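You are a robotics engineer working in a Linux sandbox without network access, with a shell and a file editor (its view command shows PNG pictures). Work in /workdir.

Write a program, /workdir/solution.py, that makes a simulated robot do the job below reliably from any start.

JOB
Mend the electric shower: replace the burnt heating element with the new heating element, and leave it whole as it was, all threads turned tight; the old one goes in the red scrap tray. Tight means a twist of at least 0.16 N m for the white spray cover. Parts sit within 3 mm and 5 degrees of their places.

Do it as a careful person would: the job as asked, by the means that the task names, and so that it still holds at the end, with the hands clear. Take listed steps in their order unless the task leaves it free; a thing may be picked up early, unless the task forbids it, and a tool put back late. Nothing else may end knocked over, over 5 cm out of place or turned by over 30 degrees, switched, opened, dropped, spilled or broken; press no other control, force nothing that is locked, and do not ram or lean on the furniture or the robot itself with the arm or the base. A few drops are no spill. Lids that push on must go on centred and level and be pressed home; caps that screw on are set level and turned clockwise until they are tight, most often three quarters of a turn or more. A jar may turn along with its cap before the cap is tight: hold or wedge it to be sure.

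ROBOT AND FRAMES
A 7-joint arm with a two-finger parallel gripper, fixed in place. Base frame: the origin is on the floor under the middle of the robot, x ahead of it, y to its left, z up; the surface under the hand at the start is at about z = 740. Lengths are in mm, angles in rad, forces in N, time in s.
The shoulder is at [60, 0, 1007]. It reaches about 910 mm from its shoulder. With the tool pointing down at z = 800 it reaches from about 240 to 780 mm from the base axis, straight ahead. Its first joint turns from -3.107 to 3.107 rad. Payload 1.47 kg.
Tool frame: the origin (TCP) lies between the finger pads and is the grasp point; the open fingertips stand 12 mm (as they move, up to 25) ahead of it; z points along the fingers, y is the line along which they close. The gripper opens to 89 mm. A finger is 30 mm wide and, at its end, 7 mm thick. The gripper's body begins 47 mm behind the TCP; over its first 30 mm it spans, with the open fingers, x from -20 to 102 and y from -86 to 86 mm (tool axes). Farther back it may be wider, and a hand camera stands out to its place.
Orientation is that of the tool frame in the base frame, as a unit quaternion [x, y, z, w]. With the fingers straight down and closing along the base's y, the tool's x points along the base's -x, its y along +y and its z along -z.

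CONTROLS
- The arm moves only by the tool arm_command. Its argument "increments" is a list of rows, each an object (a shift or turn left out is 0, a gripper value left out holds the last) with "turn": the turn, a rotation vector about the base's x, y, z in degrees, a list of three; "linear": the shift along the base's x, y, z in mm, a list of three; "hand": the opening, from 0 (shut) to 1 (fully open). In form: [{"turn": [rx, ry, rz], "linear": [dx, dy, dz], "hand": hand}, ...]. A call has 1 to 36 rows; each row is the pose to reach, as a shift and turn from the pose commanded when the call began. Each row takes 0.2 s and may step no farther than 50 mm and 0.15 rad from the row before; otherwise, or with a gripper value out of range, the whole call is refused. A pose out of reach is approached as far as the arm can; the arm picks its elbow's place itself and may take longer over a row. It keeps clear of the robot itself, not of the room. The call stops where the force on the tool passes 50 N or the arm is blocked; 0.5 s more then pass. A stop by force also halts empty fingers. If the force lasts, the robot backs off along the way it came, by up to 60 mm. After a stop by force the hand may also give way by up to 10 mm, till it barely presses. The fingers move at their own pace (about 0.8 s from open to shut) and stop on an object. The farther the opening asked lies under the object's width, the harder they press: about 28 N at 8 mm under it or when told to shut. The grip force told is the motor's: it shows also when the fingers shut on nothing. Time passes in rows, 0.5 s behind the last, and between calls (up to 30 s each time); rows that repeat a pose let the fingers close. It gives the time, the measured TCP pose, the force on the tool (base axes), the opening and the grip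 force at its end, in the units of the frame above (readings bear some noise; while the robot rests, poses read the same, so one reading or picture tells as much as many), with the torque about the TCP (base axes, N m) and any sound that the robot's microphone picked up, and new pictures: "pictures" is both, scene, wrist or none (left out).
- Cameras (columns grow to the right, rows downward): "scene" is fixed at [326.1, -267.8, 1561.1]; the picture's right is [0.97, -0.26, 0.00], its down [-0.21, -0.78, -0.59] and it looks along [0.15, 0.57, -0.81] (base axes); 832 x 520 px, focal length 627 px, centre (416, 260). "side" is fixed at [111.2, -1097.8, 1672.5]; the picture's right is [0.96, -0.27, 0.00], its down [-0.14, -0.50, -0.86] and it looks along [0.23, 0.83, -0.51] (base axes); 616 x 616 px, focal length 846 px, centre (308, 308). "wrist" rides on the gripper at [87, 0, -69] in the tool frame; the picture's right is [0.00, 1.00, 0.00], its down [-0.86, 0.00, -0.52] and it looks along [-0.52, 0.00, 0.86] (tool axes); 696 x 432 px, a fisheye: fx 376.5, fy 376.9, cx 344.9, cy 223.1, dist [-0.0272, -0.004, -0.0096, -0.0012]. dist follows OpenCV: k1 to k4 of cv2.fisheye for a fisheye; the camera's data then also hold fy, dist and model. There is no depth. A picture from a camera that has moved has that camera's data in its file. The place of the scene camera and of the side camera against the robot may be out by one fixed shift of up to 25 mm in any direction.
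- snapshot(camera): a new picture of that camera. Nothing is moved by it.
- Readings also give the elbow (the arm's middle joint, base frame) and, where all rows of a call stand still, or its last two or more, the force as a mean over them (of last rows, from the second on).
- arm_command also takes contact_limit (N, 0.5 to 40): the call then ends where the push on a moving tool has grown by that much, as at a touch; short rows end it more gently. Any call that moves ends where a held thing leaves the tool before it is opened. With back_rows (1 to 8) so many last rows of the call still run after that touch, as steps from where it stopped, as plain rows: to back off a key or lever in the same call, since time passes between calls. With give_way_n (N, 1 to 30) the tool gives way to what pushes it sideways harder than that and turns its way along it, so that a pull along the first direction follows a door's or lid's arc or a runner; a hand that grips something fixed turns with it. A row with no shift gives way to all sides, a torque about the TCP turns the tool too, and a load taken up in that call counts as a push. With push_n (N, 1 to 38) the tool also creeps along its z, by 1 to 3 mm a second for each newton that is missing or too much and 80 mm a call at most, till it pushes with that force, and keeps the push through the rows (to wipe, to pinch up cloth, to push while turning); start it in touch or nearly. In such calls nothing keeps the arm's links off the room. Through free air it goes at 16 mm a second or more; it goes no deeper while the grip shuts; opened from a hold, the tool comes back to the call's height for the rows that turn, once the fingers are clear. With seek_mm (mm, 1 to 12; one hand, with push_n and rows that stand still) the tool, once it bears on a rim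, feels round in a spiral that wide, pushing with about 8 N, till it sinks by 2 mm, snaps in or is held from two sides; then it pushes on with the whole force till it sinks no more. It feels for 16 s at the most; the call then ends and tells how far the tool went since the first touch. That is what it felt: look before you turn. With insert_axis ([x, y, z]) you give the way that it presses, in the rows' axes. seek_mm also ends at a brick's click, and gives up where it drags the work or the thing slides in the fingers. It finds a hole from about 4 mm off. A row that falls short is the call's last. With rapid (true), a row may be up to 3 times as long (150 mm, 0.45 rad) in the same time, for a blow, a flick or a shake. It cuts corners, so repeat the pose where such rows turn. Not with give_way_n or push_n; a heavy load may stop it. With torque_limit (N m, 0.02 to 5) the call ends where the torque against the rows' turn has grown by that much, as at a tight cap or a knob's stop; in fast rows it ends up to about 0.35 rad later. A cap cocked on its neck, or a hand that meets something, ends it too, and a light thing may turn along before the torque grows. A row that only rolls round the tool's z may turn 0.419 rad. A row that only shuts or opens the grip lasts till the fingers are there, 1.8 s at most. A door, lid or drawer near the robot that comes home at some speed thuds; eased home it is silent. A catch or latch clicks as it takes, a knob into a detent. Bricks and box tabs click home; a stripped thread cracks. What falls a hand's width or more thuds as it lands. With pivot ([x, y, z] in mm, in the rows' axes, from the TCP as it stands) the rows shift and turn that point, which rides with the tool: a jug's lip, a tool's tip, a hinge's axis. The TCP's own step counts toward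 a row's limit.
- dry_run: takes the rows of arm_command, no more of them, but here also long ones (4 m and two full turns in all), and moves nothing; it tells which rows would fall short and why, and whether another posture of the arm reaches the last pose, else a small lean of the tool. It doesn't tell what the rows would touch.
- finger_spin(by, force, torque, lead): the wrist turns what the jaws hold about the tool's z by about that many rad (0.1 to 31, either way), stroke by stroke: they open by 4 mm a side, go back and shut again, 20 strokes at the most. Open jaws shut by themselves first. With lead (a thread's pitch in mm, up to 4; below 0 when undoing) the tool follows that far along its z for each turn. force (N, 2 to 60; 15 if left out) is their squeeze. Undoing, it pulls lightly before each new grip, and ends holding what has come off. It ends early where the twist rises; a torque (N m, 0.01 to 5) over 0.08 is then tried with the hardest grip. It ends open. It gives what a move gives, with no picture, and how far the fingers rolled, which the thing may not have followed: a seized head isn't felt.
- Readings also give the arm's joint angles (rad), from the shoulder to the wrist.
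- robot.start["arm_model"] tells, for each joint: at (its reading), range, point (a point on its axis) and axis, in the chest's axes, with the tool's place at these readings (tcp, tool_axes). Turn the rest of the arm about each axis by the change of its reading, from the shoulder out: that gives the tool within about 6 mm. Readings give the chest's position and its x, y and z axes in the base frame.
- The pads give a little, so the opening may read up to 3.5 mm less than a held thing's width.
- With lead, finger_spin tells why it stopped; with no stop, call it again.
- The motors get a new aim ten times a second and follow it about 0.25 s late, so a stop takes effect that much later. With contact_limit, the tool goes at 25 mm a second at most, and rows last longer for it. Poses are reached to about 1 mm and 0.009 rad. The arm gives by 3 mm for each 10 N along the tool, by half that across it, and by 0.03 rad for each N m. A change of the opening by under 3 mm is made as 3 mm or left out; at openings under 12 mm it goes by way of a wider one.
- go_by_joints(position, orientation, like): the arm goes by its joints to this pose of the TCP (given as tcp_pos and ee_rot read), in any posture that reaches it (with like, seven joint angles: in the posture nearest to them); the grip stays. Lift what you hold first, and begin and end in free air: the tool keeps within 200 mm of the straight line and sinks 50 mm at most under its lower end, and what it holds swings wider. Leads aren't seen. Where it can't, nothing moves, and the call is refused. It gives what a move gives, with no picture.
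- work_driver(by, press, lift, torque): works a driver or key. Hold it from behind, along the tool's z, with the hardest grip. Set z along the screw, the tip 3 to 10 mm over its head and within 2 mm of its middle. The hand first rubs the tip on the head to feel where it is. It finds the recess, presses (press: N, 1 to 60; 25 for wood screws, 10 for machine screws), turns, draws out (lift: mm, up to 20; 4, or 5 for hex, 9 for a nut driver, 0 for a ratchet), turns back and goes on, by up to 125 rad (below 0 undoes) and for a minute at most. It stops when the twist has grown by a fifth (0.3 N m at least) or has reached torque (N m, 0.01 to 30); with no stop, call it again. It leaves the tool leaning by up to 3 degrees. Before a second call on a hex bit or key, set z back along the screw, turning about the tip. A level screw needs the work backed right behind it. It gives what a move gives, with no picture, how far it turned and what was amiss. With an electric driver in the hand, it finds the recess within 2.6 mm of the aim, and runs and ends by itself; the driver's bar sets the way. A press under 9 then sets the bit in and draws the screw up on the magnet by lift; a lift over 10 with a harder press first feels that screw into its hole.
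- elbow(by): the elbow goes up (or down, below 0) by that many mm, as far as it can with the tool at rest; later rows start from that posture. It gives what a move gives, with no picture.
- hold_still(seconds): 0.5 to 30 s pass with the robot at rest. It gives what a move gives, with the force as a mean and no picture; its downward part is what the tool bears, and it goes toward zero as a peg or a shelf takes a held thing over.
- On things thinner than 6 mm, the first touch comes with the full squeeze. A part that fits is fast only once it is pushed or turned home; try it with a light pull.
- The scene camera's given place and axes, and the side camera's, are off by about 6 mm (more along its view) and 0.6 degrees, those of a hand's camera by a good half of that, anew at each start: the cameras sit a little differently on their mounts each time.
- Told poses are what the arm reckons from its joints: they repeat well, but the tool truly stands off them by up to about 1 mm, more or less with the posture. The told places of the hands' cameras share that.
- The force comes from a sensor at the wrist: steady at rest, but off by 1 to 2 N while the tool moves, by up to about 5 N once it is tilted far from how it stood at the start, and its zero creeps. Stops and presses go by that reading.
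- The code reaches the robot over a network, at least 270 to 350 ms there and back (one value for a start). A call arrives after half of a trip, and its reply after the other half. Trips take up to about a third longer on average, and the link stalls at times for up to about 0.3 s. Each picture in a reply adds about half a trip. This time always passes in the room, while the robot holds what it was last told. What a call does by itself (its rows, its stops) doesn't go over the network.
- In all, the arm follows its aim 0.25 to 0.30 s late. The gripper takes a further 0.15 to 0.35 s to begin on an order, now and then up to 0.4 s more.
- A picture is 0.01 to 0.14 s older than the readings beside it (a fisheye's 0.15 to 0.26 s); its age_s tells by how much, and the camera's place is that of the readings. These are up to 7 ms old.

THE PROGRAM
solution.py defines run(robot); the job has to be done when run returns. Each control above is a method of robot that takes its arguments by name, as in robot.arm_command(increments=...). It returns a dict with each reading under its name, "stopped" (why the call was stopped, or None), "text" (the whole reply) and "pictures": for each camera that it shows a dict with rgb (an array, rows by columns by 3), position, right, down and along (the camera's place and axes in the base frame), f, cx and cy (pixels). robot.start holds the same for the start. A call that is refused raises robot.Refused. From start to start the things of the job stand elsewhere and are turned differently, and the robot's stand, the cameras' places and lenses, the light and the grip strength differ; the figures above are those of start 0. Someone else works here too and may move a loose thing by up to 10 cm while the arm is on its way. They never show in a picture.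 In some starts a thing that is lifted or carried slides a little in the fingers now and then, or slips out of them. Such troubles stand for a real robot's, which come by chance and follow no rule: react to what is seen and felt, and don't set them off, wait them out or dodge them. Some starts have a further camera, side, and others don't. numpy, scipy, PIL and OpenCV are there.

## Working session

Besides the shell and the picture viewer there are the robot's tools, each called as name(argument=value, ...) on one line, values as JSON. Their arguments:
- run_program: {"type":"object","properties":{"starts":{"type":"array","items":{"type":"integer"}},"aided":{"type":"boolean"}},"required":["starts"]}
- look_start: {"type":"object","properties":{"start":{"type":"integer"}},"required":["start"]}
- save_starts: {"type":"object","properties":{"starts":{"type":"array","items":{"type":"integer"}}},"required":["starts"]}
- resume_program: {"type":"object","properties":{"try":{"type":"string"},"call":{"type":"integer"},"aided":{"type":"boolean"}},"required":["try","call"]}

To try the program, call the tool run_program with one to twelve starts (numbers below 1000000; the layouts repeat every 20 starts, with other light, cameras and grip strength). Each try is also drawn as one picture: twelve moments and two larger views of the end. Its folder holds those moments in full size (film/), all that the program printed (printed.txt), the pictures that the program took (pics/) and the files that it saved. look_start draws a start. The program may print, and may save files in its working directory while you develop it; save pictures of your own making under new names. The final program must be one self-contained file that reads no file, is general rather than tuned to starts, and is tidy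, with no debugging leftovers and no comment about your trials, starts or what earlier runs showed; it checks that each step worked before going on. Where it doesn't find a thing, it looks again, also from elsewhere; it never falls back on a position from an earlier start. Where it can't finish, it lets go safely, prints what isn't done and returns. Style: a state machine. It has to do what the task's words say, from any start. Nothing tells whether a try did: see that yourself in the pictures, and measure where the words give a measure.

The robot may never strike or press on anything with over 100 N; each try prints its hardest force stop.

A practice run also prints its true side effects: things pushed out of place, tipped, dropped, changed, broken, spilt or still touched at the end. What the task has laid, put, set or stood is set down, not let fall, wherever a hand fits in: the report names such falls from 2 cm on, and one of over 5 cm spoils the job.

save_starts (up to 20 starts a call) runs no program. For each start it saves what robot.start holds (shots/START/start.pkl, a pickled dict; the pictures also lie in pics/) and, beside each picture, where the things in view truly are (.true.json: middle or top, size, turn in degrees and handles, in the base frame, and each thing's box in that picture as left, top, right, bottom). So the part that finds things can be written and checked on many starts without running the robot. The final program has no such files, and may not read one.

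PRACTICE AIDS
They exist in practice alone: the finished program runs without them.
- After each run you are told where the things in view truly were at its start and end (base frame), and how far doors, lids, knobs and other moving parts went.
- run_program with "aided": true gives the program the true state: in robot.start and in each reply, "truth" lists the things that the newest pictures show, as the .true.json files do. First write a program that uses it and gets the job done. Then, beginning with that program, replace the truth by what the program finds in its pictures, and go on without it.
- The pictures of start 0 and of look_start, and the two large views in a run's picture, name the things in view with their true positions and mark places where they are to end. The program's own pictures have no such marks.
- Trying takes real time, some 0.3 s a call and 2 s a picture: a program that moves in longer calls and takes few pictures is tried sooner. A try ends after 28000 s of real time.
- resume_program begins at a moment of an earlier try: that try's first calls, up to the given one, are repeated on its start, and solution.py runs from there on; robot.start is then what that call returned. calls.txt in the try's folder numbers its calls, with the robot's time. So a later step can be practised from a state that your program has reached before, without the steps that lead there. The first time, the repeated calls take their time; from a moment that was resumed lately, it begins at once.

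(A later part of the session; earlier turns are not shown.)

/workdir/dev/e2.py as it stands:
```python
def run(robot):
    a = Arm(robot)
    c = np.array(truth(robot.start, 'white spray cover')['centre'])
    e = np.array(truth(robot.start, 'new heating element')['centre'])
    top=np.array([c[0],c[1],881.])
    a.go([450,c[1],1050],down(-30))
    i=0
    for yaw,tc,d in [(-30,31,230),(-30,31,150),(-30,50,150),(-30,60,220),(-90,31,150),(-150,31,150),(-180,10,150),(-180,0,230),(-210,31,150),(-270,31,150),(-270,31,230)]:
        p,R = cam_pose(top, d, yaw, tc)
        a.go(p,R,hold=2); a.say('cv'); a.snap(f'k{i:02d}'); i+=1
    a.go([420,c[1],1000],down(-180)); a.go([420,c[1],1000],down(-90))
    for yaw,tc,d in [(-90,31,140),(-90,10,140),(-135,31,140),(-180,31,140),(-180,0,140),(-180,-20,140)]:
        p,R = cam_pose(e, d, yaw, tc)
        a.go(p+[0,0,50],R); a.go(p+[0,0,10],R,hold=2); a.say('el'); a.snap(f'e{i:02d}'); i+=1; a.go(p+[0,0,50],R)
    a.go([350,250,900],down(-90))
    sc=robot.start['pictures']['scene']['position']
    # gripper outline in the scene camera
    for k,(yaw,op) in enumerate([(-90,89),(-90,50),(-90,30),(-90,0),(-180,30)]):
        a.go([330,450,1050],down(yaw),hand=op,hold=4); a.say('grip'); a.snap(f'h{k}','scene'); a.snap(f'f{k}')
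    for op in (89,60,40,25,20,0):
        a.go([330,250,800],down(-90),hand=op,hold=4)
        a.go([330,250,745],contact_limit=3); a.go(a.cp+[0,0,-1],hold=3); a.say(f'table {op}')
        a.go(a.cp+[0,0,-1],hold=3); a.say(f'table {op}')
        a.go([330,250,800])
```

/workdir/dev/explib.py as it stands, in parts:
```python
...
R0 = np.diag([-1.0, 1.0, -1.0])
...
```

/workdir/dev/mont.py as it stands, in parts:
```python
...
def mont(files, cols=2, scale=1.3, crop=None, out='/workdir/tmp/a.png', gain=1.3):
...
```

run_program(starts=[6], aided=true)

```text
start 6: the program ran to its end; ended at 149 s after 95 calls; force stops 0; side effects: none; picture: runs/009_start6/film.png
truly, at the start (base frame, mm): new heating element middle [434.0, 400.0, 749.0], turned -102.0 degrees; white spray cover middle [570.0, 250.0, 850.0], turned -90.0 degrees; red scrap tray top [527.0, 59.0, 744.0], turned -125.0 degrees; red scrap tray middle [527.0, 59.0, 754.0], turned -125.0 degrees
truly, at the end (base frame, mm): new heating element middle [434.0, 400.0, 749.0], turned -102.0 degrees; white spray cover middle [570.0, 250.0, 850.0], turned -90.0 degrees; red scrap tray top [527.0, 59.0, 744.0], turned -125.0 degrees; element board middle [510.0, 440.0, 749.0], turned -90.0 degrees; red scrap tray middle [527.0, 59.0, 754.0], turned -125.0 degrees
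r [-0.1 -0.1  0.9] aerr [ 0.   -0.16  0.  ] F [-0.88, 0.03, 2.37] T [-0.05, -0.16, -0.01] op 88.8 gf 1.1 q [2.368, -1.143, -1.689, 2.498, -1.396, 1.166, 0.093] STOP None 
-- table 89 t 102.1 p [330.  250.  752.3] err [ 0.2 -0.1  1.6] aerr [ 0.   -0.16  0.  ] F [-0.72, -0.53, 4.82] T [-0.08, -0.13, 0.01] op 89.1 gf 2.0 q [2.368, -1.143, -1.691, 2.498, -1.396, 1.166, 0.093] STOP None 
-- table 60 t 109.7 p [330.4 249.9 761.6] err [0.  0.  0.9] aerr [ 0.   -0.16  0.  ] F [-1.12, -0.27, 2.42] T [-0.08, -0.18, -0.01] op 59.7 gf 0.1 q [2.358, -1.126, -1.663, 2.499, -1.363, 1.168, 0.08] STOP None 
-- table 60 t 111.4 p [330.6 249.9 761.4] err [0.2 0.  1.7] aerr [ 0.   -0.16  0.  ] F [-0.93, -1.31, 4.64] T [-0.06, -0.14, -0.01] op 59.9 gf 1.0 q [2.358, -1.124, -1.663, 2.498, -1.365, 1.168, 0.082] STOP None 
-- table 40 t 118.9 p [330.2 250.  764.6] err [ 0.2 -0.1  1.1] aerr [ 0.32 -0.   -0.16] F [-1.11, -0.37, 2.55] T [-0.1, -0.08, -0.01] op 39.7 gf 0.0 q [2.347, -1.119, -1.655, 2.501, -1.351, 1.161, 0.073] STOP None 
-- table 40 t 120.5 p [330.6 250.3 764.3] err [0.6 0.2 1.8] aerr [ 0.41 -0.08 -0.16] F [-0.61, -0.86, 4.36] T [-0.12, -0.14, -0.02] op 39.7 gf 0.6 q [2.349, -1.119, -1.656, 2.501, -1.353, 1.161, 0.075] STOP None 
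-- table 25 t 127.7 p [330.1 250.2 765.6] err [-0.2  0.4  0.9] aerr [-0.   -0.16 -0.  ] F [-0.75, -0.52, 2.6] T [-0.1, -0.15, 0.0] op 25.1 gf 0.1 q [2.347, -1.11, -1.653, 2.501, -1.342, 1.155, 0.07] STOP None 
-- table 25 t 129.4 p [330.4 250.2 765.5] err [0.1 0.4 1.8] aerr [-0.08 -0.24 -0.08] F [-0.96, -0.83, 4.76] T [-0.17, -0.19, -0.01] op 25.7 gf 0.0 q [2.349, -1.11, -1.655, 2.501, -1.344, 1.155, 0.072] STOP None 
-- table 20 t 136.6 p [329.4 249.9 765.5] err [0.1 0.  0.9] aerr [ 0.08 -0.08 -0.  ] F [-0.79, -0.34, 2.48] T [-0.07, -0.07, -0.01] op 20.5 gf 0.0 q [2.346, -1.105, -1.655, 2.503, -1.339, 1.15, 0.07] STOP None 
-- table 20 t 138.2 p [329.7 250.  765.3] err [0.4 0.1 1.7] aerr [-0.08 -0.24 -0.  ] F [-0.92, -1.06, 4.92] T [-0.12, -0.04, -0.02] op 20.5 gf 0.0 q [2.349, -1.101, -1.655, 2.503, -1.34, 1.15, 0.073] STOP None 
-- table 0 t 145.5 p [330.2 250.1 764.8] err [0.1 0.  1. ] aerr [ 0.08 -0.08  0.  ] F [-0.42, -0.3, 2.75] T [-0.08, -0.01, 0.01] op 0.0 gf 20.0 q [2.356, -1.091, -1.66, 2.501, -1.339, 1.143, 0.075] STOP None 
-- table 0 t 147.2 p [330.2 250.1 764.8] err [0.1 0.  2. ] aerr [ 0.08 -0.08  0.  ] F [-0.85, -1.22, 5.33] T [-0.09, 0.0, 0.01] op 0.0 gf 19.4 q [2.358, -1.091, -1.66, 2.501, -1.339, 1.143, 0.075] STOP None
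```

```bash
cd /workdir/runs/009_start6; cut -c1-230 printed.txt; cd /workdir/dev; python3 mont.py ../runs/009_start6/k*.pkl -c 3 -s 0.9; python3 mont.py ../runs/009_start6/h*.pkl -c 2 -s 1.1 -o ../tmp/b.png
```

```text
-- cv t 4.0 p [ 543.   265.9 1008.5] err [ 0.24  0.18 -0.61] aerr [ 0.17  0.19 -0.13] F [-0.07, 0.29, -0.2] T [-0.05, -0.08, 0.0] op 88.8 gf 0.0 q [1.267, 0.387, -0.935, 1.588, 0.323, 1.33, -2.328] STOP None 
-- cv t 6.2 p [578.5 245.1 940.6] err [ 0.06 -0.03  0.05] aerr [ 0.17  0.19 -0.13] F [0.02, -0.09, -0.37] T [0.03, -0.09, 0.0] op 88.8 gf 0.2 q [1.147, 0.525, -0.89, 1.62, 0.435, 1.21, -2.452] STOP None 
-- cv t 8.6 p [561.4 255.2 940.6] err [0.21 0.12 0.12] aerr [ 0.21 -0.   -0.04] F [-0.14, 0.03, 0.08] T [0.01, -0.04, 0.01] op 88.8 gf 0.1 q [1.555, 0.443, -1.115, 1.909, 0.15, 0.853, -2.189] STOP None 
-- cv t 10.7 p [500.4 290.4 972.4] err [ 0.51 -0.08 -0.4 ] aerr [0.21 0.18 0.23] F [-0.86, 0.09, 0.27] T [-0.08, -0.07, -0.02] op 88.8 gf 0.1 q [2.058, 0.398, -1.435, 2.04, -0.093, 0.85, -1.892] STOP None 
-- cv t 14.3 p [570.4 240.2 940.2] err [ 0.4  -0.05 -0.35] aerr [-0. -0. -0.] F [-0.28, -0.18, -0.01] T [0.01, -0.07, -0.01] op 88.8 gf 0.1 q [1.309, 0.602, -1.112, 1.658, 0.565, 1.243, -1.494] STOP None 
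-- cv t 17.6 p [561.8 245.3 940.6] err [0.24 0.18 0.05] aerr [ 0.03 -0.11 -0.09] F [-0.78, -0.06, -0.04] T [-0.02, -0.09, 0.0] op 88.8 gf 0.0 q [1.429, 0.726, -1.3, 1.67, 0.723, 1.316, -0.527] STOP None 
-- cv t 20.3 p [539.9 250.  932.4] err [ 0.34  0.   -0.7 ] aerr [-0.11 -0.09 -0.02] F [-0.22, 0.15, 0.64] T [-0.03, 0.0, 0.0] op 88.8 gf 0.0 q [1.908, 0.829, -1.578, 2.098, 0.932, 0.86, -0.089] STOP None 
-- cv t 22.4 p [ 531.3  250.3 1007.1] err [0.32 0.3  0.09] aerr [-0.19 -0.21 -0.17] F [-0.99, 0.49, 0.62] T [-0.13, -0.06, -0.06] op 88.8 gf 0.1 q [2.105, 0.909, -1.801, 2.155, 0.937, 0.838, -0.079] STOP None 
-- cv t 25.4 p [561.9 254.5 940.5] err [ 0.34 -0.38 -0.05] aerr [ 0.   -0.   -0.13] F [-0.72, -0.17, -0.34] T [0.07, -0.05, 0.01] op 88.8 gf 0.1 q [1.461, 0.869, -1.422, 1.632, 0.871, 1.417, 0.463] STOP None 
-- cv t 28.8 p [570.1 260.  940.6] err [0.1  0.25 0.05] aerr [-0.16  0.    0.16] F [-0.36, 0.1, 0.02] T [0.0, -0.01, 0.01] op 88.8 gf 0.0 q [1.435, 1.007, -1.517, 1.569, 1.002, 1.527, 1.464] STOP None 
-- cv t 30.9 p [ 570.4  219.  1009.1] err [ 0.4   0.45 -0.01] aerr [-0.16 -0.    0.16] F [-0.83, -0.05, 0.1] T [-0.05, -0.03, 0.0] op 88.8 gf 0.0 q [1.398, 0.927, -1.616, 1.51, 0.927, 1.644, 1.419] STOP None 
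-- el t 41.5 p [434.4 385.2 809.8] err [ 0.4   0.1  -0.18] aerr [-0.    0.16 -0.16] F [-0.05, 0.31, -0.36] T [0.0, -0.09, 0.02] op 88.8 gf 0.0 q [1.623, 0.663, -0.932, 1.916, 0.677, 0.913, -1.216] STOP None 
-- el t 46.1 p [434.4 367.3 801. ] err [ 0.4  -0.52 -0.25] aerr [ 0.03  0.   -0.  ] F [-0.79, -0.02, -0.93] T [0.07, -0.13, -0.04] op 88.8 gf 0.0 q [1.497, 0.482, -0.815, 2.159, 1.115, 0.679, -1.698] STOP None 
-- el t 51.4 p [423.8 389.3 809.8] err [ 0.34 -0.16 -0.18] aerr [-0.02 -0.26  0.18] F [-0.28, 0.38, -0.43] T [-0.01, -0.05, 0.0] op 88.8 gf 0.1 q [1.731, 0.723, -1.037, 1.93, 0.77, 0.949, -0.473] STOP None 
-- el t 56.6 p [419.3 400.1 810.1] err [0.2  0.1  0.12] aerr [-0.23 -0.23  0.23] F [0.0, 0.43, -0.8] T [0.0, -0.03, 0.01] op 88.8 gf 0.0 q [1.805, 0.838, -1.143, 1.89, 0.892, 1.044, 0.269] STOP None 
-- el t 61.8 p [395.2 400.2 794.9] err [ 0.23  0.2  -0.12] aerr [ 0.03  0.15 -0.11] F [-0.69, 0.61, 0.19] T [-0.08, -0.08, -0.02] op 88.8 gf 0.1 q [2.019, 0.653, -1.002, 2.304, 0.183, 0.23, 1.012] STOP None 
-- el t 67.5 p [385.  400.  778.7] err [-0.   0.  -0.8] aerr [-0.1   0.07 -0.05] F [-0.62, 1.05, 0.08] T [-0.08, 0.05, -0.05] op 88.8 gf 0.0 q [1.99, 0.674, -0.946, 2.264, -1.218, 0.323, 2.407] STOP None 
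-- grip t 75.6 p [ 330.3  450.3 1049.8] err [ 0.3  0.3 -0.2] aerr [ 0.32 -0.16 -0.08] F [-0.44, 0.14, 0.02] T [-0.03, -0.06, 0.01] op 88.8 gf 0.0 q [3.054, -0.567, -1.656, 1.588, -0.569, 1.504, -0.148] STOP None 
-- grip t 79.0 p [ 330.3  450.3 1049.7] err [ 0.3  0.3 -0.3] aerr [ 0.32 -0.16 -0.08] F [-0.54, 0.33, -0.17] T [-0.04, -0.09, 0.0] op 50.0 gf 0.0 q [3.054, -0.567, -1.656, 1.588, -0.569, 1.504, -0.148] STOP None 
-- grip t 82.2 p [ 330.3  450.3 1049.7] err [ 0.3  0.3 -0.3] aerr [ 0.32 -0.16 -0.08] F [-0.53, 0.38, -0.17] T [-0.07, -0.08, 0.0] op 30.0 gf 0.1 q [3.054, -0.567, -1.656, 1.588, -0.569, 1.504, -0.148] STOP None 
-- grip t 85.5 p [ 330.3  450.3 1049.7] err [ 0.3  0.3 -0.3] aerr [ 0.32 -0.16 -0.08] F [-0.54, 0.44, -0.13] T [-0.06, -0.12, 0.01] op 0.0 gf 22.9 q [3.054, -0.567, -1.656, 1.588, -0.569, 1.504, -0.148] STOP None 
-- grip t 90.5 p [ 329.8  450.3 1050. ] err [-0.2  0.3  0. ] aerr [ 0.    0.   -0.23] F [-0.1, 0.34, 0.1] T [-0.06, -0.01, 0.0] op 30.0 gf 0.0 q [3.06, -0.621, -1.614, 1.574, -0.621, 1.541, 1.459] STOP None 
-- table 89 t 100.4 p [329.7 250.  752.6] err [-0.1 -0.1  0.9] aerr [ 0.   -0.16  0.  ] F [-0.88, 0.03, 2.37] T [-0.05, -0.16, -0.01] op 88.8 gf 1.1 q [2.368, -1.143, -1.689, 2.498, -1.396, 1.166, 0.093] STOP None 
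-- table 89 t 102.1 p [330.  250.  752.3] err [ 0.2 -0.1  1.6] aerr [ 0.   -0.16  0.  ] F [-0.72, -0.53, 4.82] T [-0.08, -0.13, 0.01] op 89.1 gf 2.0 q [2.368, -1.143, -1.691, 2.498, -1.396, 1.166, 0.093] STOP None 
-- table 60 t 109.7 p [330.4 249.9 761.6] err [0.  0.  0.9] aerr [ 0.   -0.16  0.  ] F [-1.12, -0.27, 2.42] T [-0.08, -0.18, -0.01] op 59.7 gf 0.1 q [2.358, -1.126, -1.663, 2.499, -1.363, 1.168, 0.08] STOP None 
-- table 60 t 111.4 p [330.6 249.9 761.4] err [0.2 0.  1.7] aerr [ 0.   -0.16  0.  ] F [-0.93, -1.31, 4.64] T [-0.06, -0.14, -0.01] op 59.9 gf 1.0 q [2.358, -1.124, -1.663, 2.498, -1.365, 1.168, 0.082] STOP None 
-- table 40 t 118.9 p [330.2 250.  764.6] err [ 0.2 -0.1  1.1] aerr [ 0.32 -0.   -0.16] F [-1.11, -0.37, 2.55] T [-0.1, -0.08, -0.01] op 39.7 gf 0.0 q [2.347, -1.119, -1.655, 2.501, -1.351, 1.161, 0.073] STOP None 
-- table 40 t 120.5 p [330.6 250.3 764.3] err [0.6 0.2 1.8] aerr [ 0.41 -0.08 -0.16] F [-0.61, -0.86, 4.36] T [-0.12, -0.14, -0.02] op 39.7 gf 0.6 q [2.349, -1.119, -1.656, 2.501, -1.353, 1.161, 0.075] STOP None 
-- table 25 t 127.7 p [330.1 250.2 765.6] err [-0.2  0.4  0.9] aerr [-0.   -0.16 -0.  ] F [-0.75, -0.52, 2.6] T [-0.1, -0.15, 0.0] op 25.1 gf 0.1 q [2.347, -1.11, -1.653, 2.501, -1.342, 1.155, 0.07] STOP None 
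-- table 25 t 129.4 p [330.4 250.2 765.5] err [0.1 0.4 1.8] aerr [-0.08 -0.24 -0.08] F [-0.96, -0.83, 4.76] T [-0.17, -0.19, -0.01] op 25.7 gf 0.0 q [2.349, -1.11, -1.655, 2.501, -1.344, 1.155, 0.072] STOP None 
-- table 20 t 136.6 p [329.4 249.9 765.5] err [0.1 0.  0.9] aerr [ 0.08 -0.08 -0.  ] F [-0.79, -0.34, 2.48] T [-0.07, -0.07, -0.01] op 20.5 gf 0.0 q [2.346, -1.105, -1.655, 2.503, -1.339, 1.15, 0.07] STOP None 
-- table 20 t 138.2 p [329.7 250.  765.3] err [0.4 0.1 1.7] aerr [-0.08 -0.24 -0.  ] F [-0.92, -1.06, 4.92] T [-0.12, -0.04, -0.02] op 20.5 gf 0.0 q [2.349, -1.101, -1.655, 2.503, -1.34, 1.15, 0.073] STOP None 
-- table 0 t 145.5 p [330.2 250.1 764.8] err [0.1 0.  1. ] aerr [ 0.08 -0.08  0.  ] F [-0.42, -0.3, 2.75] T [-0.08, -0.01, 0.01] op 0.0 gf 20.0 q [2.356, -1.091, -1.66, 2.501, -1.339, 1.143, 0.075] STOP None 
-- table 0 t 147.2 p [330.2 250.1 764.8] err [0.1 0.  2. ] aerr [ 0.08 -0.08  0.  ] F [-0.85, -1.22, 5.33] T [-0.09, 0.0, 0.01] op 0.0 gf 19.4 q [2.358, -1.091, -1.66, 2.501, -1.339, 1.143, 0.075] STOP None 
```

View /workdir/tmp/a.png

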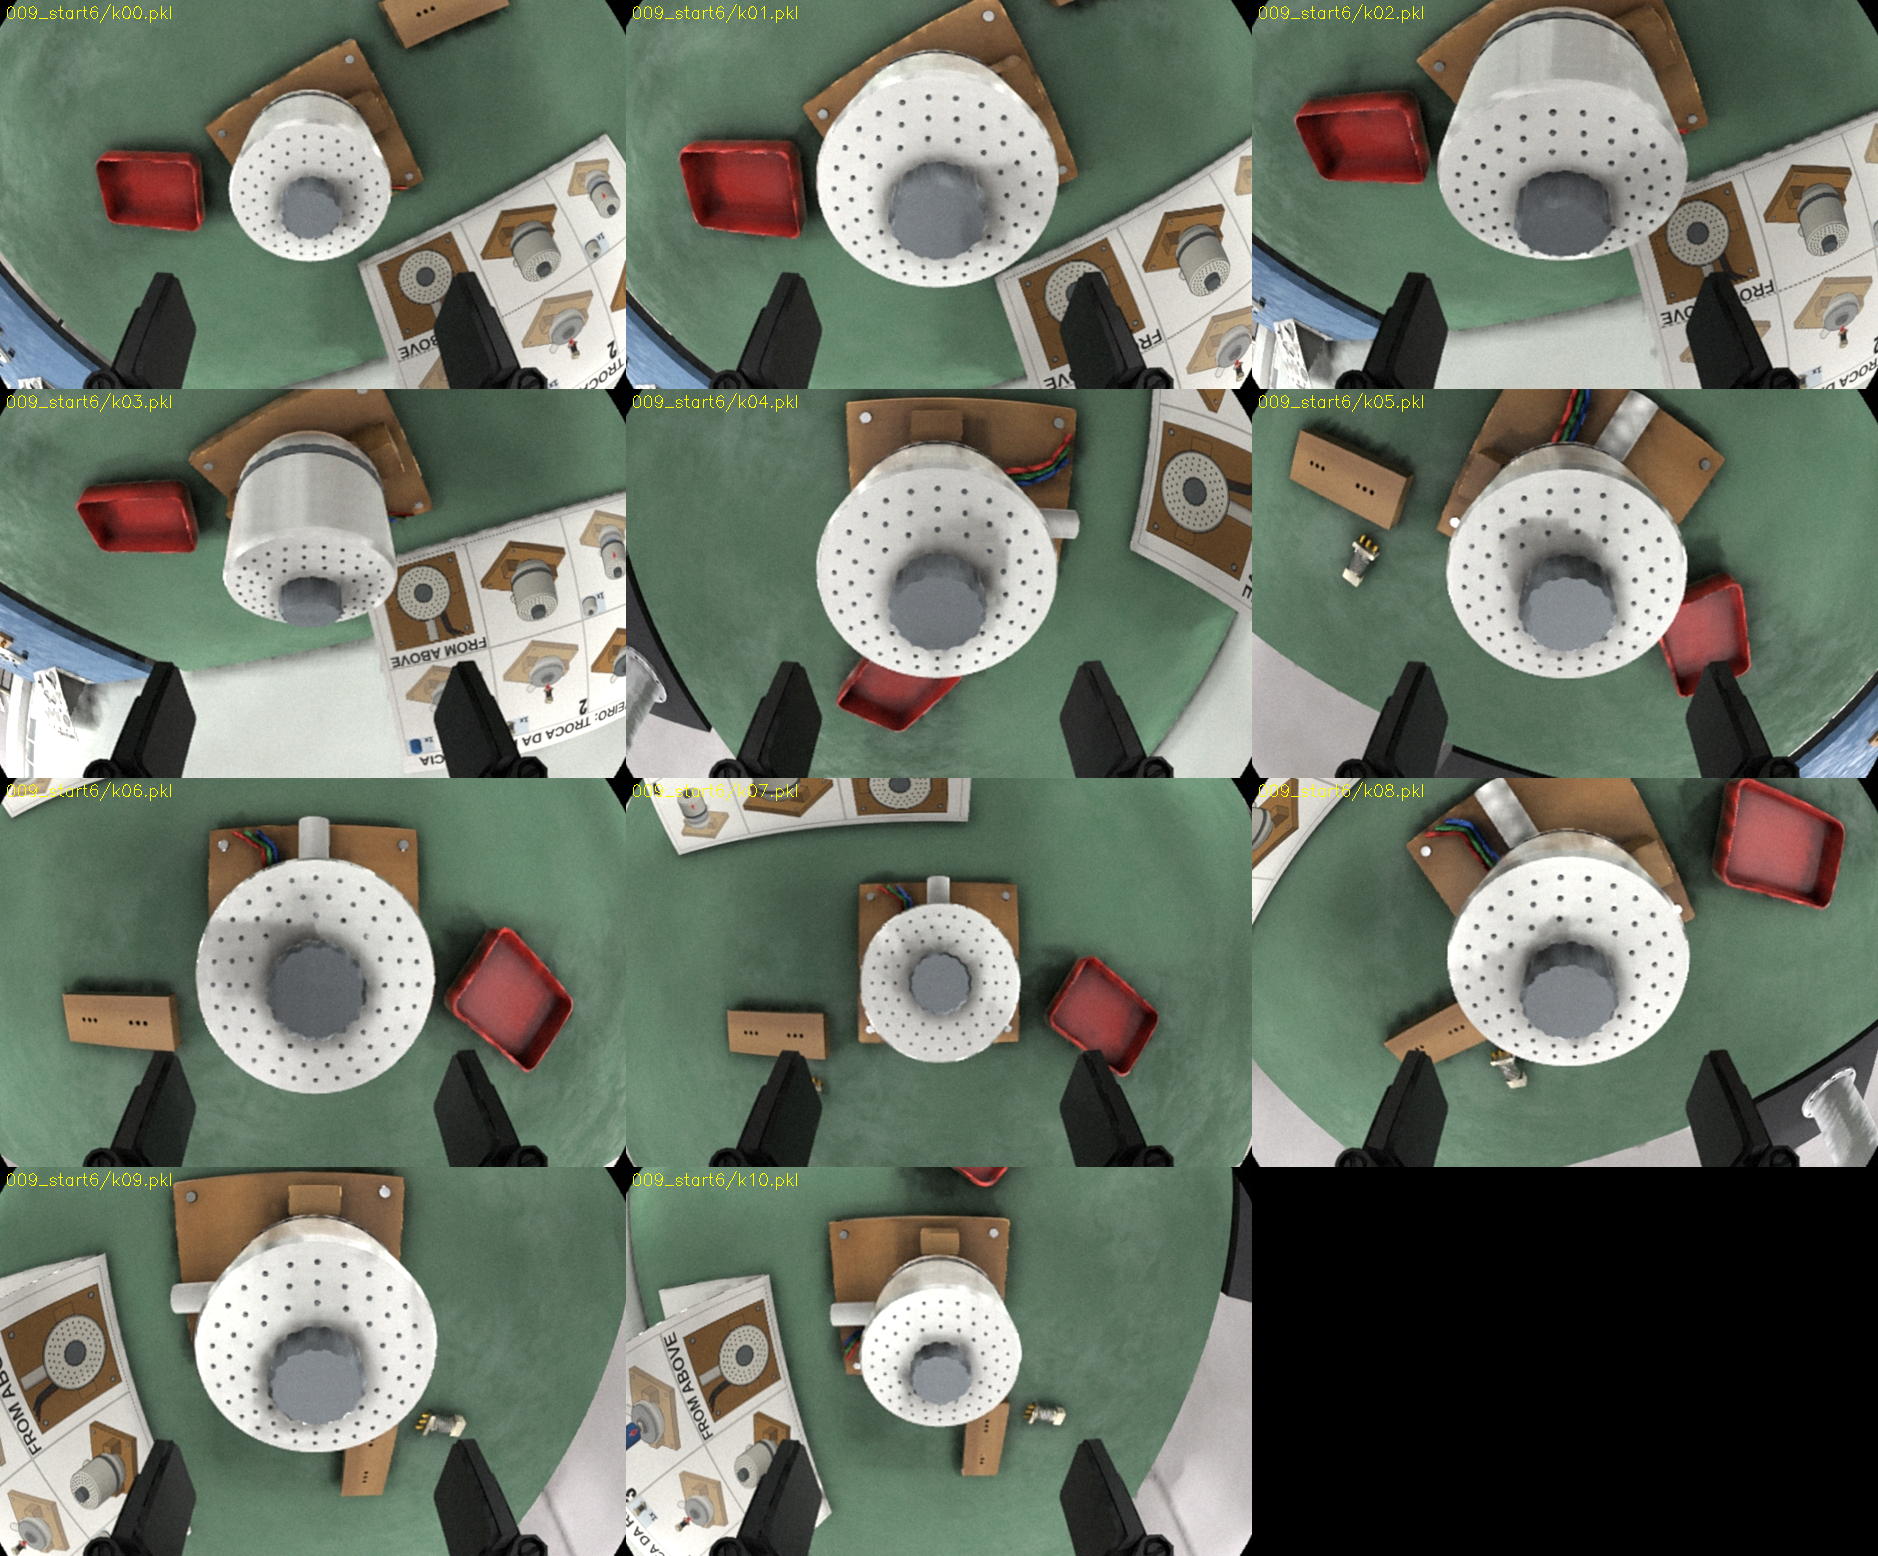

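View /workdir/tmp/b.png

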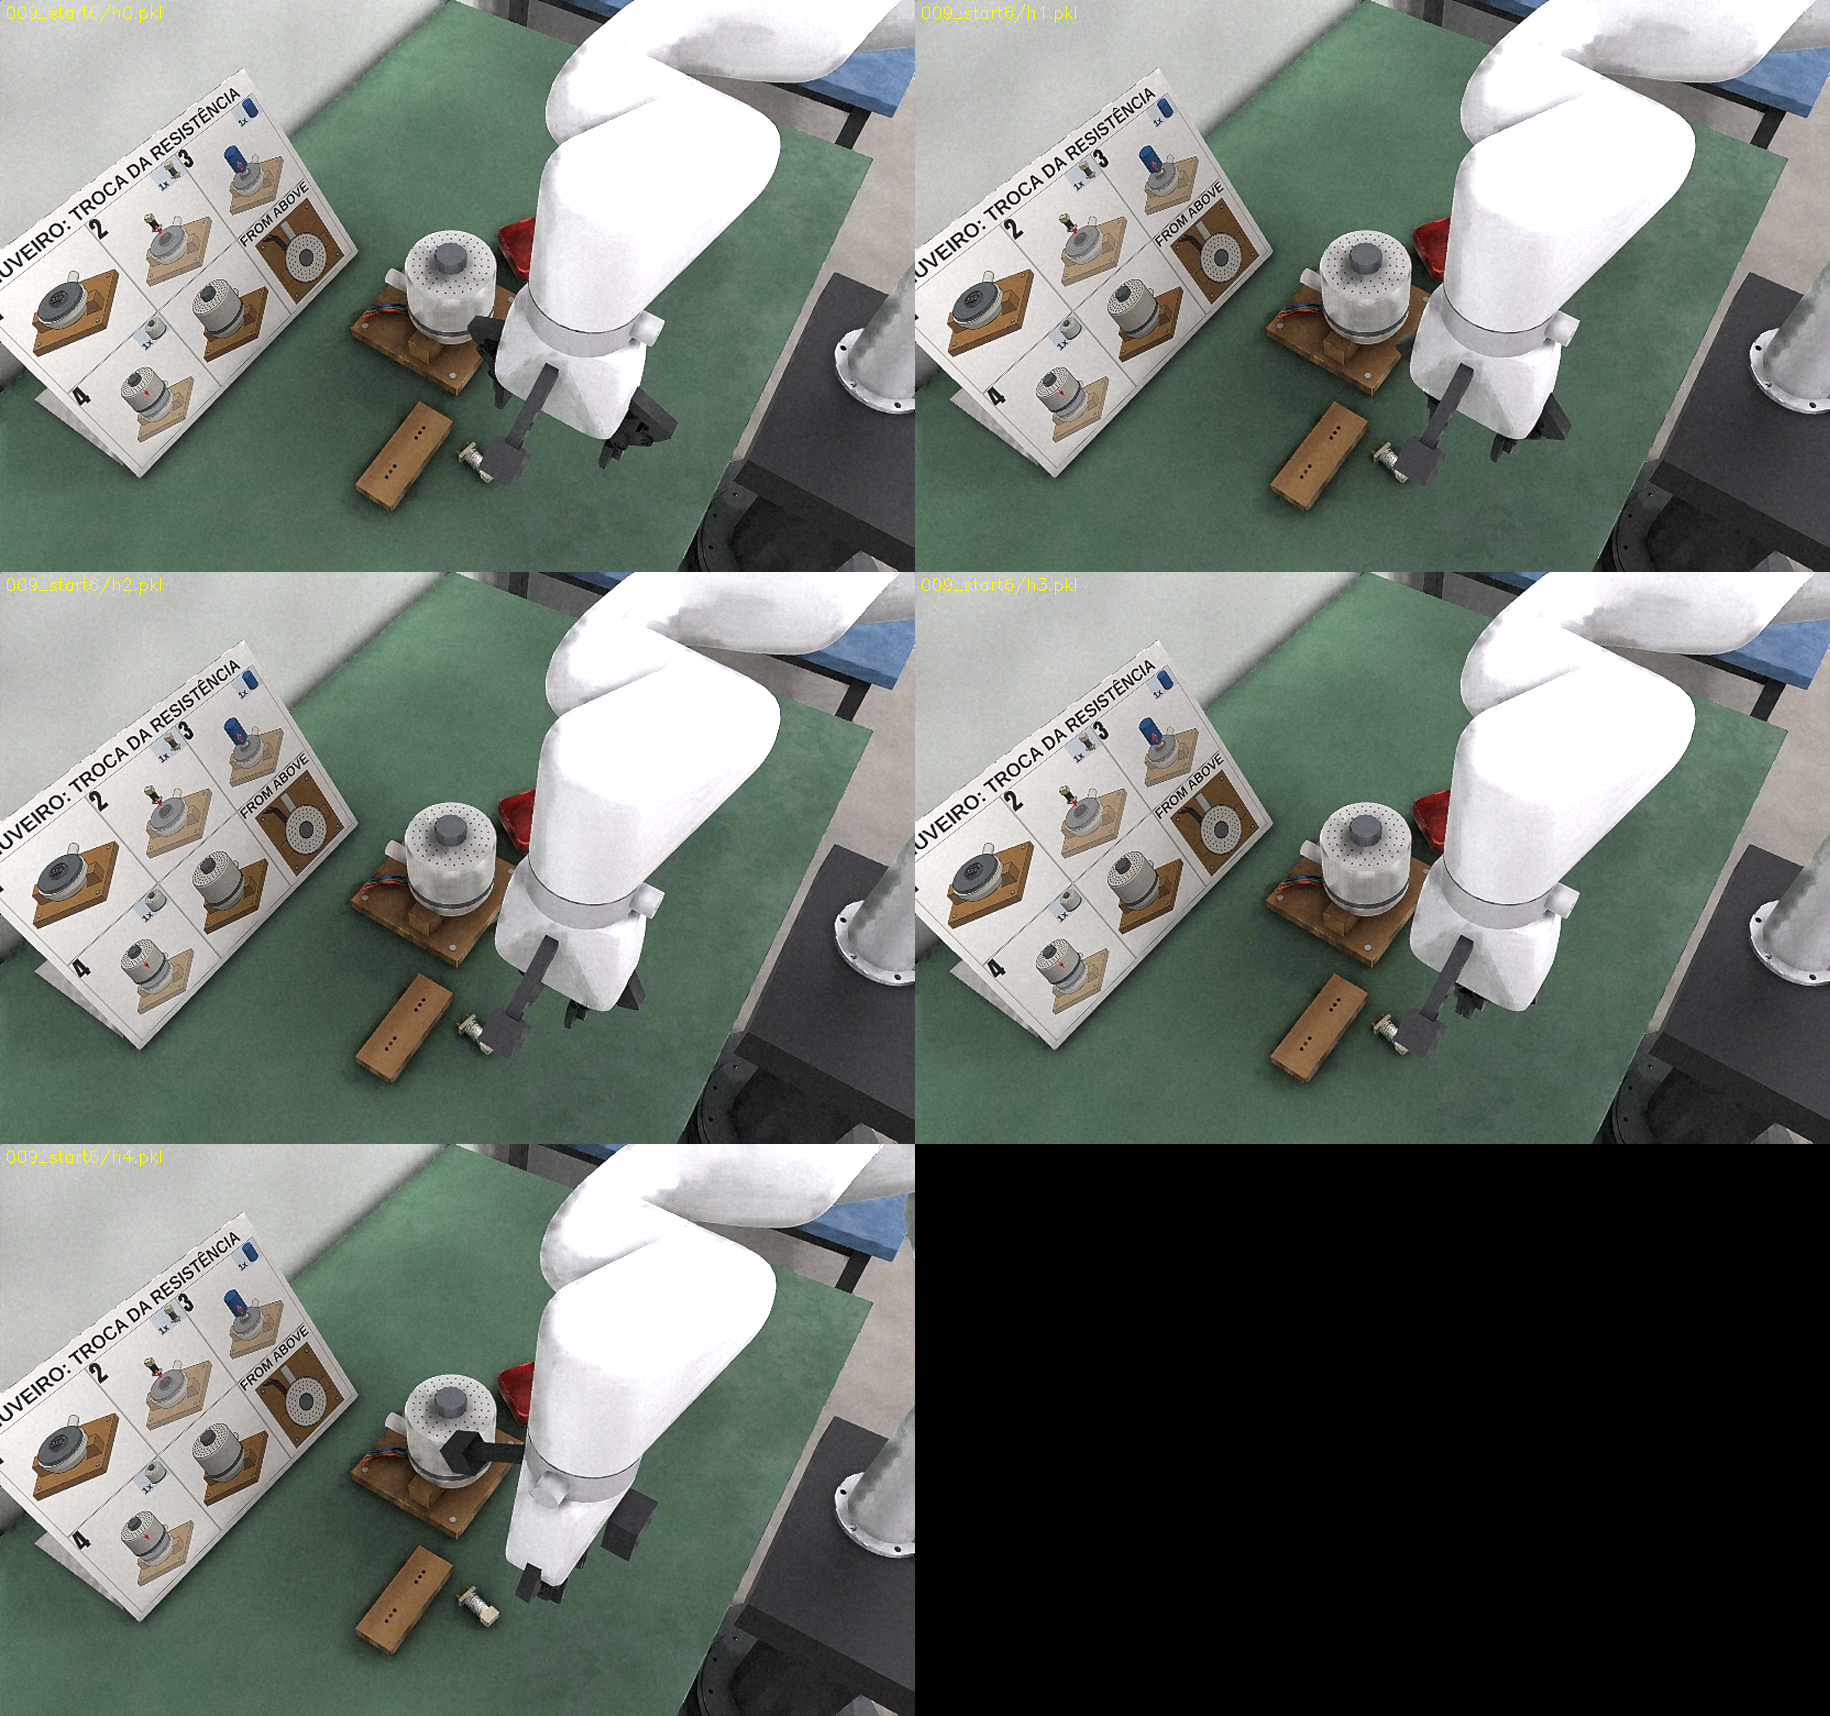

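```bash
cd /workdir/dev; cat > geo.py <<'EOF'
import numpy as np, cv2, pickle, glob
from scipy.spatial.transform import Rotation as Rot
from scipy.optimize import least_squares
np.set_printoptions(precision=2, suppress=True, linewidth=160)
class Cam:
    def __init__(s, pic, fix=None):
        s.pic=pic; s.rgb=pic['rgb']; s.p0=np.array(pic['position'],float)
        s.R0=Rot.from_matrix(np.array([pic['right'],pic['down'],pic['along']],float).T).as_matrix()
        s.f=np.array([pic['f'],pic.get('fy',pic['f'])]); s.c=np.array([pic['cx'],pic['cy']])
        s.k=np.array(pic['dist']) if pic.get('model')=='fisheye' else None
        s.setfix(np.zeros(6) if fix is None else fix)
    def setfix(s,x):
        s.p=s.p0+s.R0@x[:3]; s.R=s.R0@Rot.from_rotvec(x[3:6]).as_matrix()
        s.dc = x[6:8] if len(x)>6 else np.zeros(2)
    def proj(s,P):
        q=(np.asarray(P,float)-s.p)@s.R
        if s.k is None: return q[...,:2]/q[...,2:]*s.f+s.c
        r=np.linalg.norm(q[...,:2],axis=-1)+1e-9; t=np.arctan2(r,q[...,2]); t2=t*t
        td=t*(1+t2*(s.k[0]+t2*(s.k[1]+t2*(s.k[2]+t2*s.k[3]))))
        return q[...,:2]*(td/r)[...,None]*s.f+s.c+s.dc
    def ray(s,uv):
        m=(np.asarray(uv,float)-s.c-s.dc)/s.f
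        if s.k is None: d=np.concatenate([m,np.ones_like(m[...,:1])],-1)
        else:
            td=np.linalg.norm(m,axis=-1)+1e-9; t=td.copy()
            for _ in range(12):
                t2=t*t; t=td/(1+t2*(s.k[0]+t2*(s.k[1]+t2*(s.k[2]+t2*s.k[3]))))
            d=np.concatenate([m*(np.sin(t)/td)[...,None],np.cos(t)[...,None]],-1)
        return d@s.R.T
    def hit(s,uv,z):
        d=s.ray(uv); return s.p+d*((z-s.p[2])/d[...,2])[...,None]
    def plane(s,o,ex,ey,nx,ny,res):
        gx,gy=np.meshgrid((np.arange(nx)-(nx-1)/2)*res,(np.arange(ny)-(ny-1)/2)*res)
        P=np.array(o)+gx[...,None]*np.array(ex)+gy[...,None]*np.array(ey)
        uv=s.proj(P).astype(np.float32)
        return cv2.remap(s.rgb,uv[...,0],uv[...,1],cv2.INTER_CUBIC)
def load(f,fix=None):
    d=pickle.load(open(f,'rb')); c=Cam(d['pic'],fix); c.d=d; return c
def grid(im,res,step=10,o=(0,0)):
    im=np.clip(im[:,:,::-1]*1.4,0,255).astype(np.uint8).copy(); H,W=im.shape[:2]; ov=im.copy()
    for k in range(-40,41):
        x=int(round((W-1)/2+k*step/res)); y=int(round((H-1)/2+k*step/res))
        cv2.line(ov,(x,0),(x,H),(0,255,255),1); cv2.line(ov,(0,y),(W,y),(0,255,255),1)
        cv2.putText(im,str(k*step+o[0]),(x+2,12),0,0.4,(0,255,255),1); cv2.putText(im,str(k*step+o[1]),(2,y-2),0,0.4,(0,255,255),1)
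    return cv2.addWeighted(im,0.8,ov,0.2,0)
def dots(c):
    g=cv2.GaussianBlur(c.rgb.astype(np.float32).mean(2),(0,0),1.0)
    bg=cv2.morphologyEx(g,cv2.MORPH_CLOSE,cv2.getStructuringElement(cv2.MORPH_ELLIPSE,(13,13)))
    d=(bg-g)/np.maximum(bg,60)
    n,lab,st,_=cv2.connectedComponentsWithStats((d>0.12).astype(np.uint8))
    out=[]
    for i in range(1,n):
        x,y,w,h,a=st[i]
        if 4<=a<=130 and max(w,h)<=15 and d[lab==i].max()>0.2:
            yy,xx=np.nonzero(lab==i); ww=d[yy,xx]-0.1
            out.append([(xx*ww).sum()/ww.sum(),(yy*ww).sum()/ww.sum()])
    return np.array(out)
EOF
cat > t1.py <<'EOF'
from geo import *
cs=[load(f) for f in sorted(glob.glob('../runs/009_start6/k*.pkl'))]
c=cs[6]; D=dots(c); P=c.hit(D,881)[:,:2]-[570,250]; P=P[np.linalg.norm(P,axis=1)<54]
o=np.zeros(2)
big=P[np.linalg.norm(P-P.mean(0),axis=1)>42]
o=least_squares(lambda x:np.linalg.norm(big-x[:2],axis=1)-x[2],[0,0,46]).x; print(o)
Q=P-o[:2]; r=np.linalg.norm(Q,axis=1); an=np.degrees(np.arctan2(Q[:,1],Q[:,0]))
for lo,hi in [(20,33),(33,42),(42,52)]:
    m=(r>lo)&(r<hi); print(m.sum(),r[m].mean(),np.sort(an[m]))
for c in cs: print((c.p0-c.d['p'])@c.d['R'], (c.d['R'].T@c.R0).ravel()*100)
EOF
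python3 t1.py
```

```text
[-2.54 -2.46 46.88]
16 30.933881151590892 [-157.59 -135.54 -113.01  -90.48  -67.99  -45.13  -22.67    0.58   23.05   45.09   68.31   90.52  112.94  135.64  157.56  179.9 ]
22 38.97407476895132 [-171.81 -155.61 -139.24 -122.86 -106.63  -90.15  -73.76  -57.33  -40.85  -24.42   -8.01    8.34   24.84   41.25   57.62   73.98   90.2   106.58  122.89
  139.29  155.66  171.82]
28 46.8820643560825 [-179.99 -167.18 -154.22 -141.35 -128.49 -115.57 -102.65  -89.93  -76.97  -64.1   -51.25  -38.38  -25.58  -12.69    0.23   12.97   25.88   38.72   51.6
   64.34   77.05   90.04  102.91  115.65  128.52  141.39  154.29  167.23]
[ 86.24  -0.09 -69.52] [  0.18 -85.61 -51.68 100.     0.15   0.11  -0.02 -51.68  85.61]
[ 86.01  -0.08 -69.22] [  0.17 -85.67 -51.57 100.     0.13   0.11  -0.03 -51.57  85.67]
[ 86.42   0.43 -69.11] [  0.1  -85.58 -51.73 100.     0.07   0.08  -0.03 -51.73  85.58]
[ 86.01   0.39 -69.29] [  0.1  -85.61 -51.67 100.     0.1    0.02   0.03 -51.67  85.61]
[ 86.8   0.5 -69.2] [  0.19 -85.59 -51.72 100.     0.18   0.06   0.04 -51.72  85.59]
[ 87.11   0.46 -69.43] [  0.18 -85.57 -51.74 100.     0.18   0.05   0.05 -51.74  85.57]
[ 86.93   0.07 -68.94] [  0.08 -85.53 -51.81 100.     0.12  -0.03   0.09 -51.81  85.53]
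[ 87.32   0.13 -69.04] [  0.07 -85.52 -51.82 100.     0.09  -0.02   0.07 -51.82  85.52]
[ 87.1   -0.14 -69.4 ] [  0.24 -85.63 -51.64 100.     0.18   0.16  -0.04 -51.64  85.63]
[ 86.8   -0.65 -69.65] [ -0.02 -85.63 -51.65 100.    -0.08   0.1   -0.12 -51.65  85.63]
[ 86.7   -0.36 -68.96] [  0.   -85.61 -51.67 100.    -0.07   0.13  -0.15 -51.67  85.61]
```

```bash
cd /workdir/dev; cat > t2.py <<'EOF'
from geo import *
import sys
def pattern():
    return np.array([[r*np.cos(2*np.pi*k/n),r*np.sin(2*np.pi*k/n),0] for r,n in [(31,16),(39,22),(47,28)] for k in range(n)])
PAT=pattern()
def model(x): return PAT@Rot.from_euler('z',x[3]).as_matrix().T+x[:3]
def calib(cs,mode,c0,verbose=True,dc=False):
    obs=[]
    for c in cs:
        if mode=='tcp':
            Rt=np.array([[0,-0.856,-0.517],[1,0,0],[0,-0.517,0.856]]); c.p0=c.d['p']+c.d['R']@[86.6,0,-69.2]; c.R0=c.d['R']@Rot.from_matrix(Rt).as_matrix()
        c.setfix(np.zeros(6))
        D=dots(c); P=c.hit(D,c0[2])[:,:2]; m=np.linalg.norm(P-c0[:2],axis=1)<56; D=D[m];P=P[m]
        M=model(np.r_[c0,-np.pi/2])[:,:2]
        best=None
        for dx in np.arange(-8,8.1,1):
            for dy in np.arange(-8,8.1,1):
                dd=np.linalg.norm(P[:,None]-M[None]-[dx,dy],axis=2); sc=(dd.min(1)<1.5).sum()
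                if best is None or sc>best[0]: best=(sc,dd)
        dd=best[1]; m=dd.min(1)<2; obs.append((D[m],dd.argmin(1)[m]))
    def res(x):
        M=model(x[:4]); out=[]
        for c,(D,i) in zip(cs,obs):
            c.setfix(x[4:]); out.append((c.proj(M[i])-D).ravel())
        return np.concatenate(out)
    r=least_squares(res,np.r_[c0,-np.pi/2,np.zeros(8 if dc else 6)],loss='soft_l1',f_scale=1.0,x_scale=[1,1,1,.01,1,1,1,.01,.01,.01]+([1,1] if dc else []))
    x=r.x
    if verbose:
        print(mode,x[:3],np.degrees(x[3]),x[4:7],np.degrees(x[7:10]),x[10:],'rms',r.fun.std())
        for c,(D,i) in zip(cs,obs):
            c.setfix(x[4:]); q=least_squares(lambda y:(c.proj(model(y)[i])-D).ravel(),x[:4],loss='soft_l1',f_scale=.5)
            print('  ',len(i),q.x[:3]-x[:3],round(np.degrees(q.x[3]-x[3]),2),round(q.fun.std(),2))
    return x
if __name__=='__main__':
  for mode in ['pic','tcp']:
    cs=[load(f) for f in sorted(glob.glob('../runs/009_start6/k*.pkl'))]
    x=calib(cs,mode,np.array([570,250,881.]))
    if mode=='pic': np.save('fix6.npy',x[4:])
EOF
python3 t2.py
```

```text
pic [569.61 249.03 879.07] -90.1680246223509 [-2.09 -2.91  1.04] [-0.21  0.14  0.28] [] rms 0.885985894426784
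   63 [ 0.58 -0.67 -1.69] 0.1 0.48
   64 [-0.1  -0.01 -0.05] 0.07 0.77
   54 [-0.21  0.46  0.41] 0.12 1.17
   40 [ 0.99 -0.15  0.56] 0.17 0.61
   63 [-0.08  0.16 -0.24] 0.05 0.76
   64 [ 0.15 -0.08  0.29] 0.02 0.79
   66 [-0.21  0.26  0.31] -0.0 0.3
   66 [ 0.05  0.   -1.33] -0.0 0.16
   63 [ 0.02 -0.34  0.08] -0.04 0.74
   63 [ 0.29 -0.2   0.09] -0.03 0.76
   63 [-0.13  0.83 -1.82] -0.04 0.51
tcp [569.17 249.1  879.4 ] -90.15744070927458 [-2.02 -2.68  0.66] [-0.19  0.16  0.21] [] rms 0.7586254611322037
   63 [ 0.68 -0.56 -1.93] 0.05 0.48
   64 [-0.03  0.17  0.13] 0.04 0.78
   50 [-0.44  0.29  0.35] 0.09 1.06
   40 [ 0.69 -0.13  0.23] 0.17 0.61
   63 [-0.11 -0.03 -0.19] 0.0 0.75
   64 [0.06 0.   0.08] -0.03 0.79
   66 [-0.07  0.09  0.45] -0.01 0.3
   66 [ 0.02 -0.13 -1.53] 0.0 0.16
   63 [-0.   -0.15  0.01] -0.12 0.73
   63 [ 0.12 -0.04 -0.24] 0.04 0.75
   63 [ 0.12  0.84 -1.49] 0.03 0.51
```

```bash
cd /workdir/dev; cat > t3.py <<'EOF'
from geo import *
import t2
RI=np.repeat([0,1,2],[16,22,28])
def run(mode):
    cs=[load(f) for f in sorted(glob.glob('../runs/009_start6/k*.pkl'))]
    x=t2.calib(cs,mode,np.array([570,250,881.]),False)
    obs=[]
    for c in cs:
        c.setfix(x[4:]); D=dots(c); dd=np.linalg.norm(D[:,None]-c.proj(t2.model(x))[None],axis=2); m=dd.min(1)<5
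        obs.append((D[m],dd.argmin(1)[m]))
    def model(y,s):
        P=t2.PAT*s[:3][RI,None]; P[:,2]=np.r_[s[3:5],0][RI]
        return P@Rot.from_euler('z',y[3]).as_matrix().T+y[:3]
    def res(x):
        M=model(x[:4],x[10:]); out=[]
        for c,(D,i) in zip(cs,obs):
            c.setfix(x[4:10]); out.append((c.proj(M[i])-D).ravel())
        return np.concatenate(out)
    r=least_squares(res,np.r_[x,1,1,1,0,0],loss='soft_l1',f_scale=.5); x=r.x
    print(mode,x[:3],np.degrees(x[3]),x[4:7],np.degrees(x[7:10]),x[10:13]*[31,39,47],x[13:],'rms',r.fun.std())
    for c,(D,i) in zip(cs,obs):
        c.setfix(x[4:10]); q=least_squares(lambda y:(c.proj(model(y,x[10:])[i])-D).ravel(),x[:4],loss='soft_l1',f_scale=.5)
        print('  ',len(i),q.x[:3]-x[:3],round(np.degrees(q.x[3]-x[3]),2),round(q.fun.std(),2))
    if mode=='pic': np.save('fix6.npy',x[4:10])
run('pic'); run('tcp')
EOF
python3 t3.py
```

```text
pic [569.62 249.05 878.47] -90.27676178701138 [-2.03 -2.75  4.48] [-0.2   0.13  0.38] [30.04 38.1  46.14] [1.96 0.98] rms 0.6437552590588003
   63 [-0.1  -0.27 -0.33] 0.13 0.17
   64 [ 0.02 -0.06 -0.17] 0.12 0.2
   55 [-0.05  0.4   0.35] 0.21 0.14
   48 [0.32 0.25 1.39] 0.2 0.15
   63 [-0.06  0.1  -0.25] 0.07 0.23
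   64 [ 0.13 -0.08  0.27] -0.01 0.28
   66 [-0.27  0.28  0.1 ] -0.0 0.2
   66 [0.02 0.04 0.26] 0.0 0.14
   63 [-0.05 -0.27 -0.03] -0.11 0.23
   63 [ 0.31 -0.02 -0.1 ] -0.07 0.2
   63 [-0.09  0.1  -0.52] -0.07 0.17
tcp [569.18 249.12 878.89] -90.26717896162604 [-1.94 -2.46  4.35] [-0.16  0.15  0.32] [29.98 38.02 46.04] [1.97 0.98] rms 0.42998588563117424
   63 [-0.11 -0.1  -0.47] 0.09 0.18
   64 [ 0.06  0.13 -0.01] 0.08 0.2
   55 [-0.19  0.18  0.33] 0.2 0.15
   50 [-0.14  0.35  1.07] 0.19 0.14
   63 [-0.09 -0.08 -0.25] 0.01 0.22
   64 [ 0.03 -0.    0.01] -0.07 0.27
   66 [-0.14  0.1   0.21] -0.02 0.19
   66 [-0.02 -0.1   0.21] -0.0 0.14
   63 [-0.07 -0.1  -0.13] -0.19 0.22
   63 [ 0.13  0.11 -0.46] 0.02 0.18
   63 [ 0.15 -0.01 -0.09] -0.0 0.16
```

```bash
cd /workdir/dev; cat >> geo.py <<'EOF'
MOUNT=Rot.from_matrix(np.array([[0,-0.856,-0.517],[1,0,0],[0,-0.517,0.856]])).as_matrix()
FIX6=np.r_[-1.94,-2.46,4.35,np.radians([-0.16,0.15,0.32])]
def load6(f,fix=FIX6):
    c=load(f); c.p0=c.d['p']+c.d['R']@[86.6,0,-69.2]; c.R0=c.d['R']@MOUNT; c.setfix(fix); return c
def tri(cs,uvs):
    A=np.zeros((3,3)); b=np.zeros(3)
    for c,uv in zip(cs,uvs):
        d=c.ray(uv); M=np.eye(3)-np.outer(d,d); A+=M; b+=M@c.p
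    return np.linalg.solve(A,b)
EOF
cat > t4.py <<'EOF'
from geo import *
from mont import mont
R='../runs/009_start6/'
ims=[]
for f,z in [(R+'k07.pkl',756),(R+'k09.pkl',756),(R+'k04.pkl',756),('../runs/006_start6/cup0.pkl',756)]:
    c=load6(f); ims.append(grid(c.plane([569.2,249.2,z],[1,0,0],[0,1,0],801,701,1/3),1/3))
mont(ims,2,1,gain=1)
EOF
python3 t4.py
```

```text
(no output)
```

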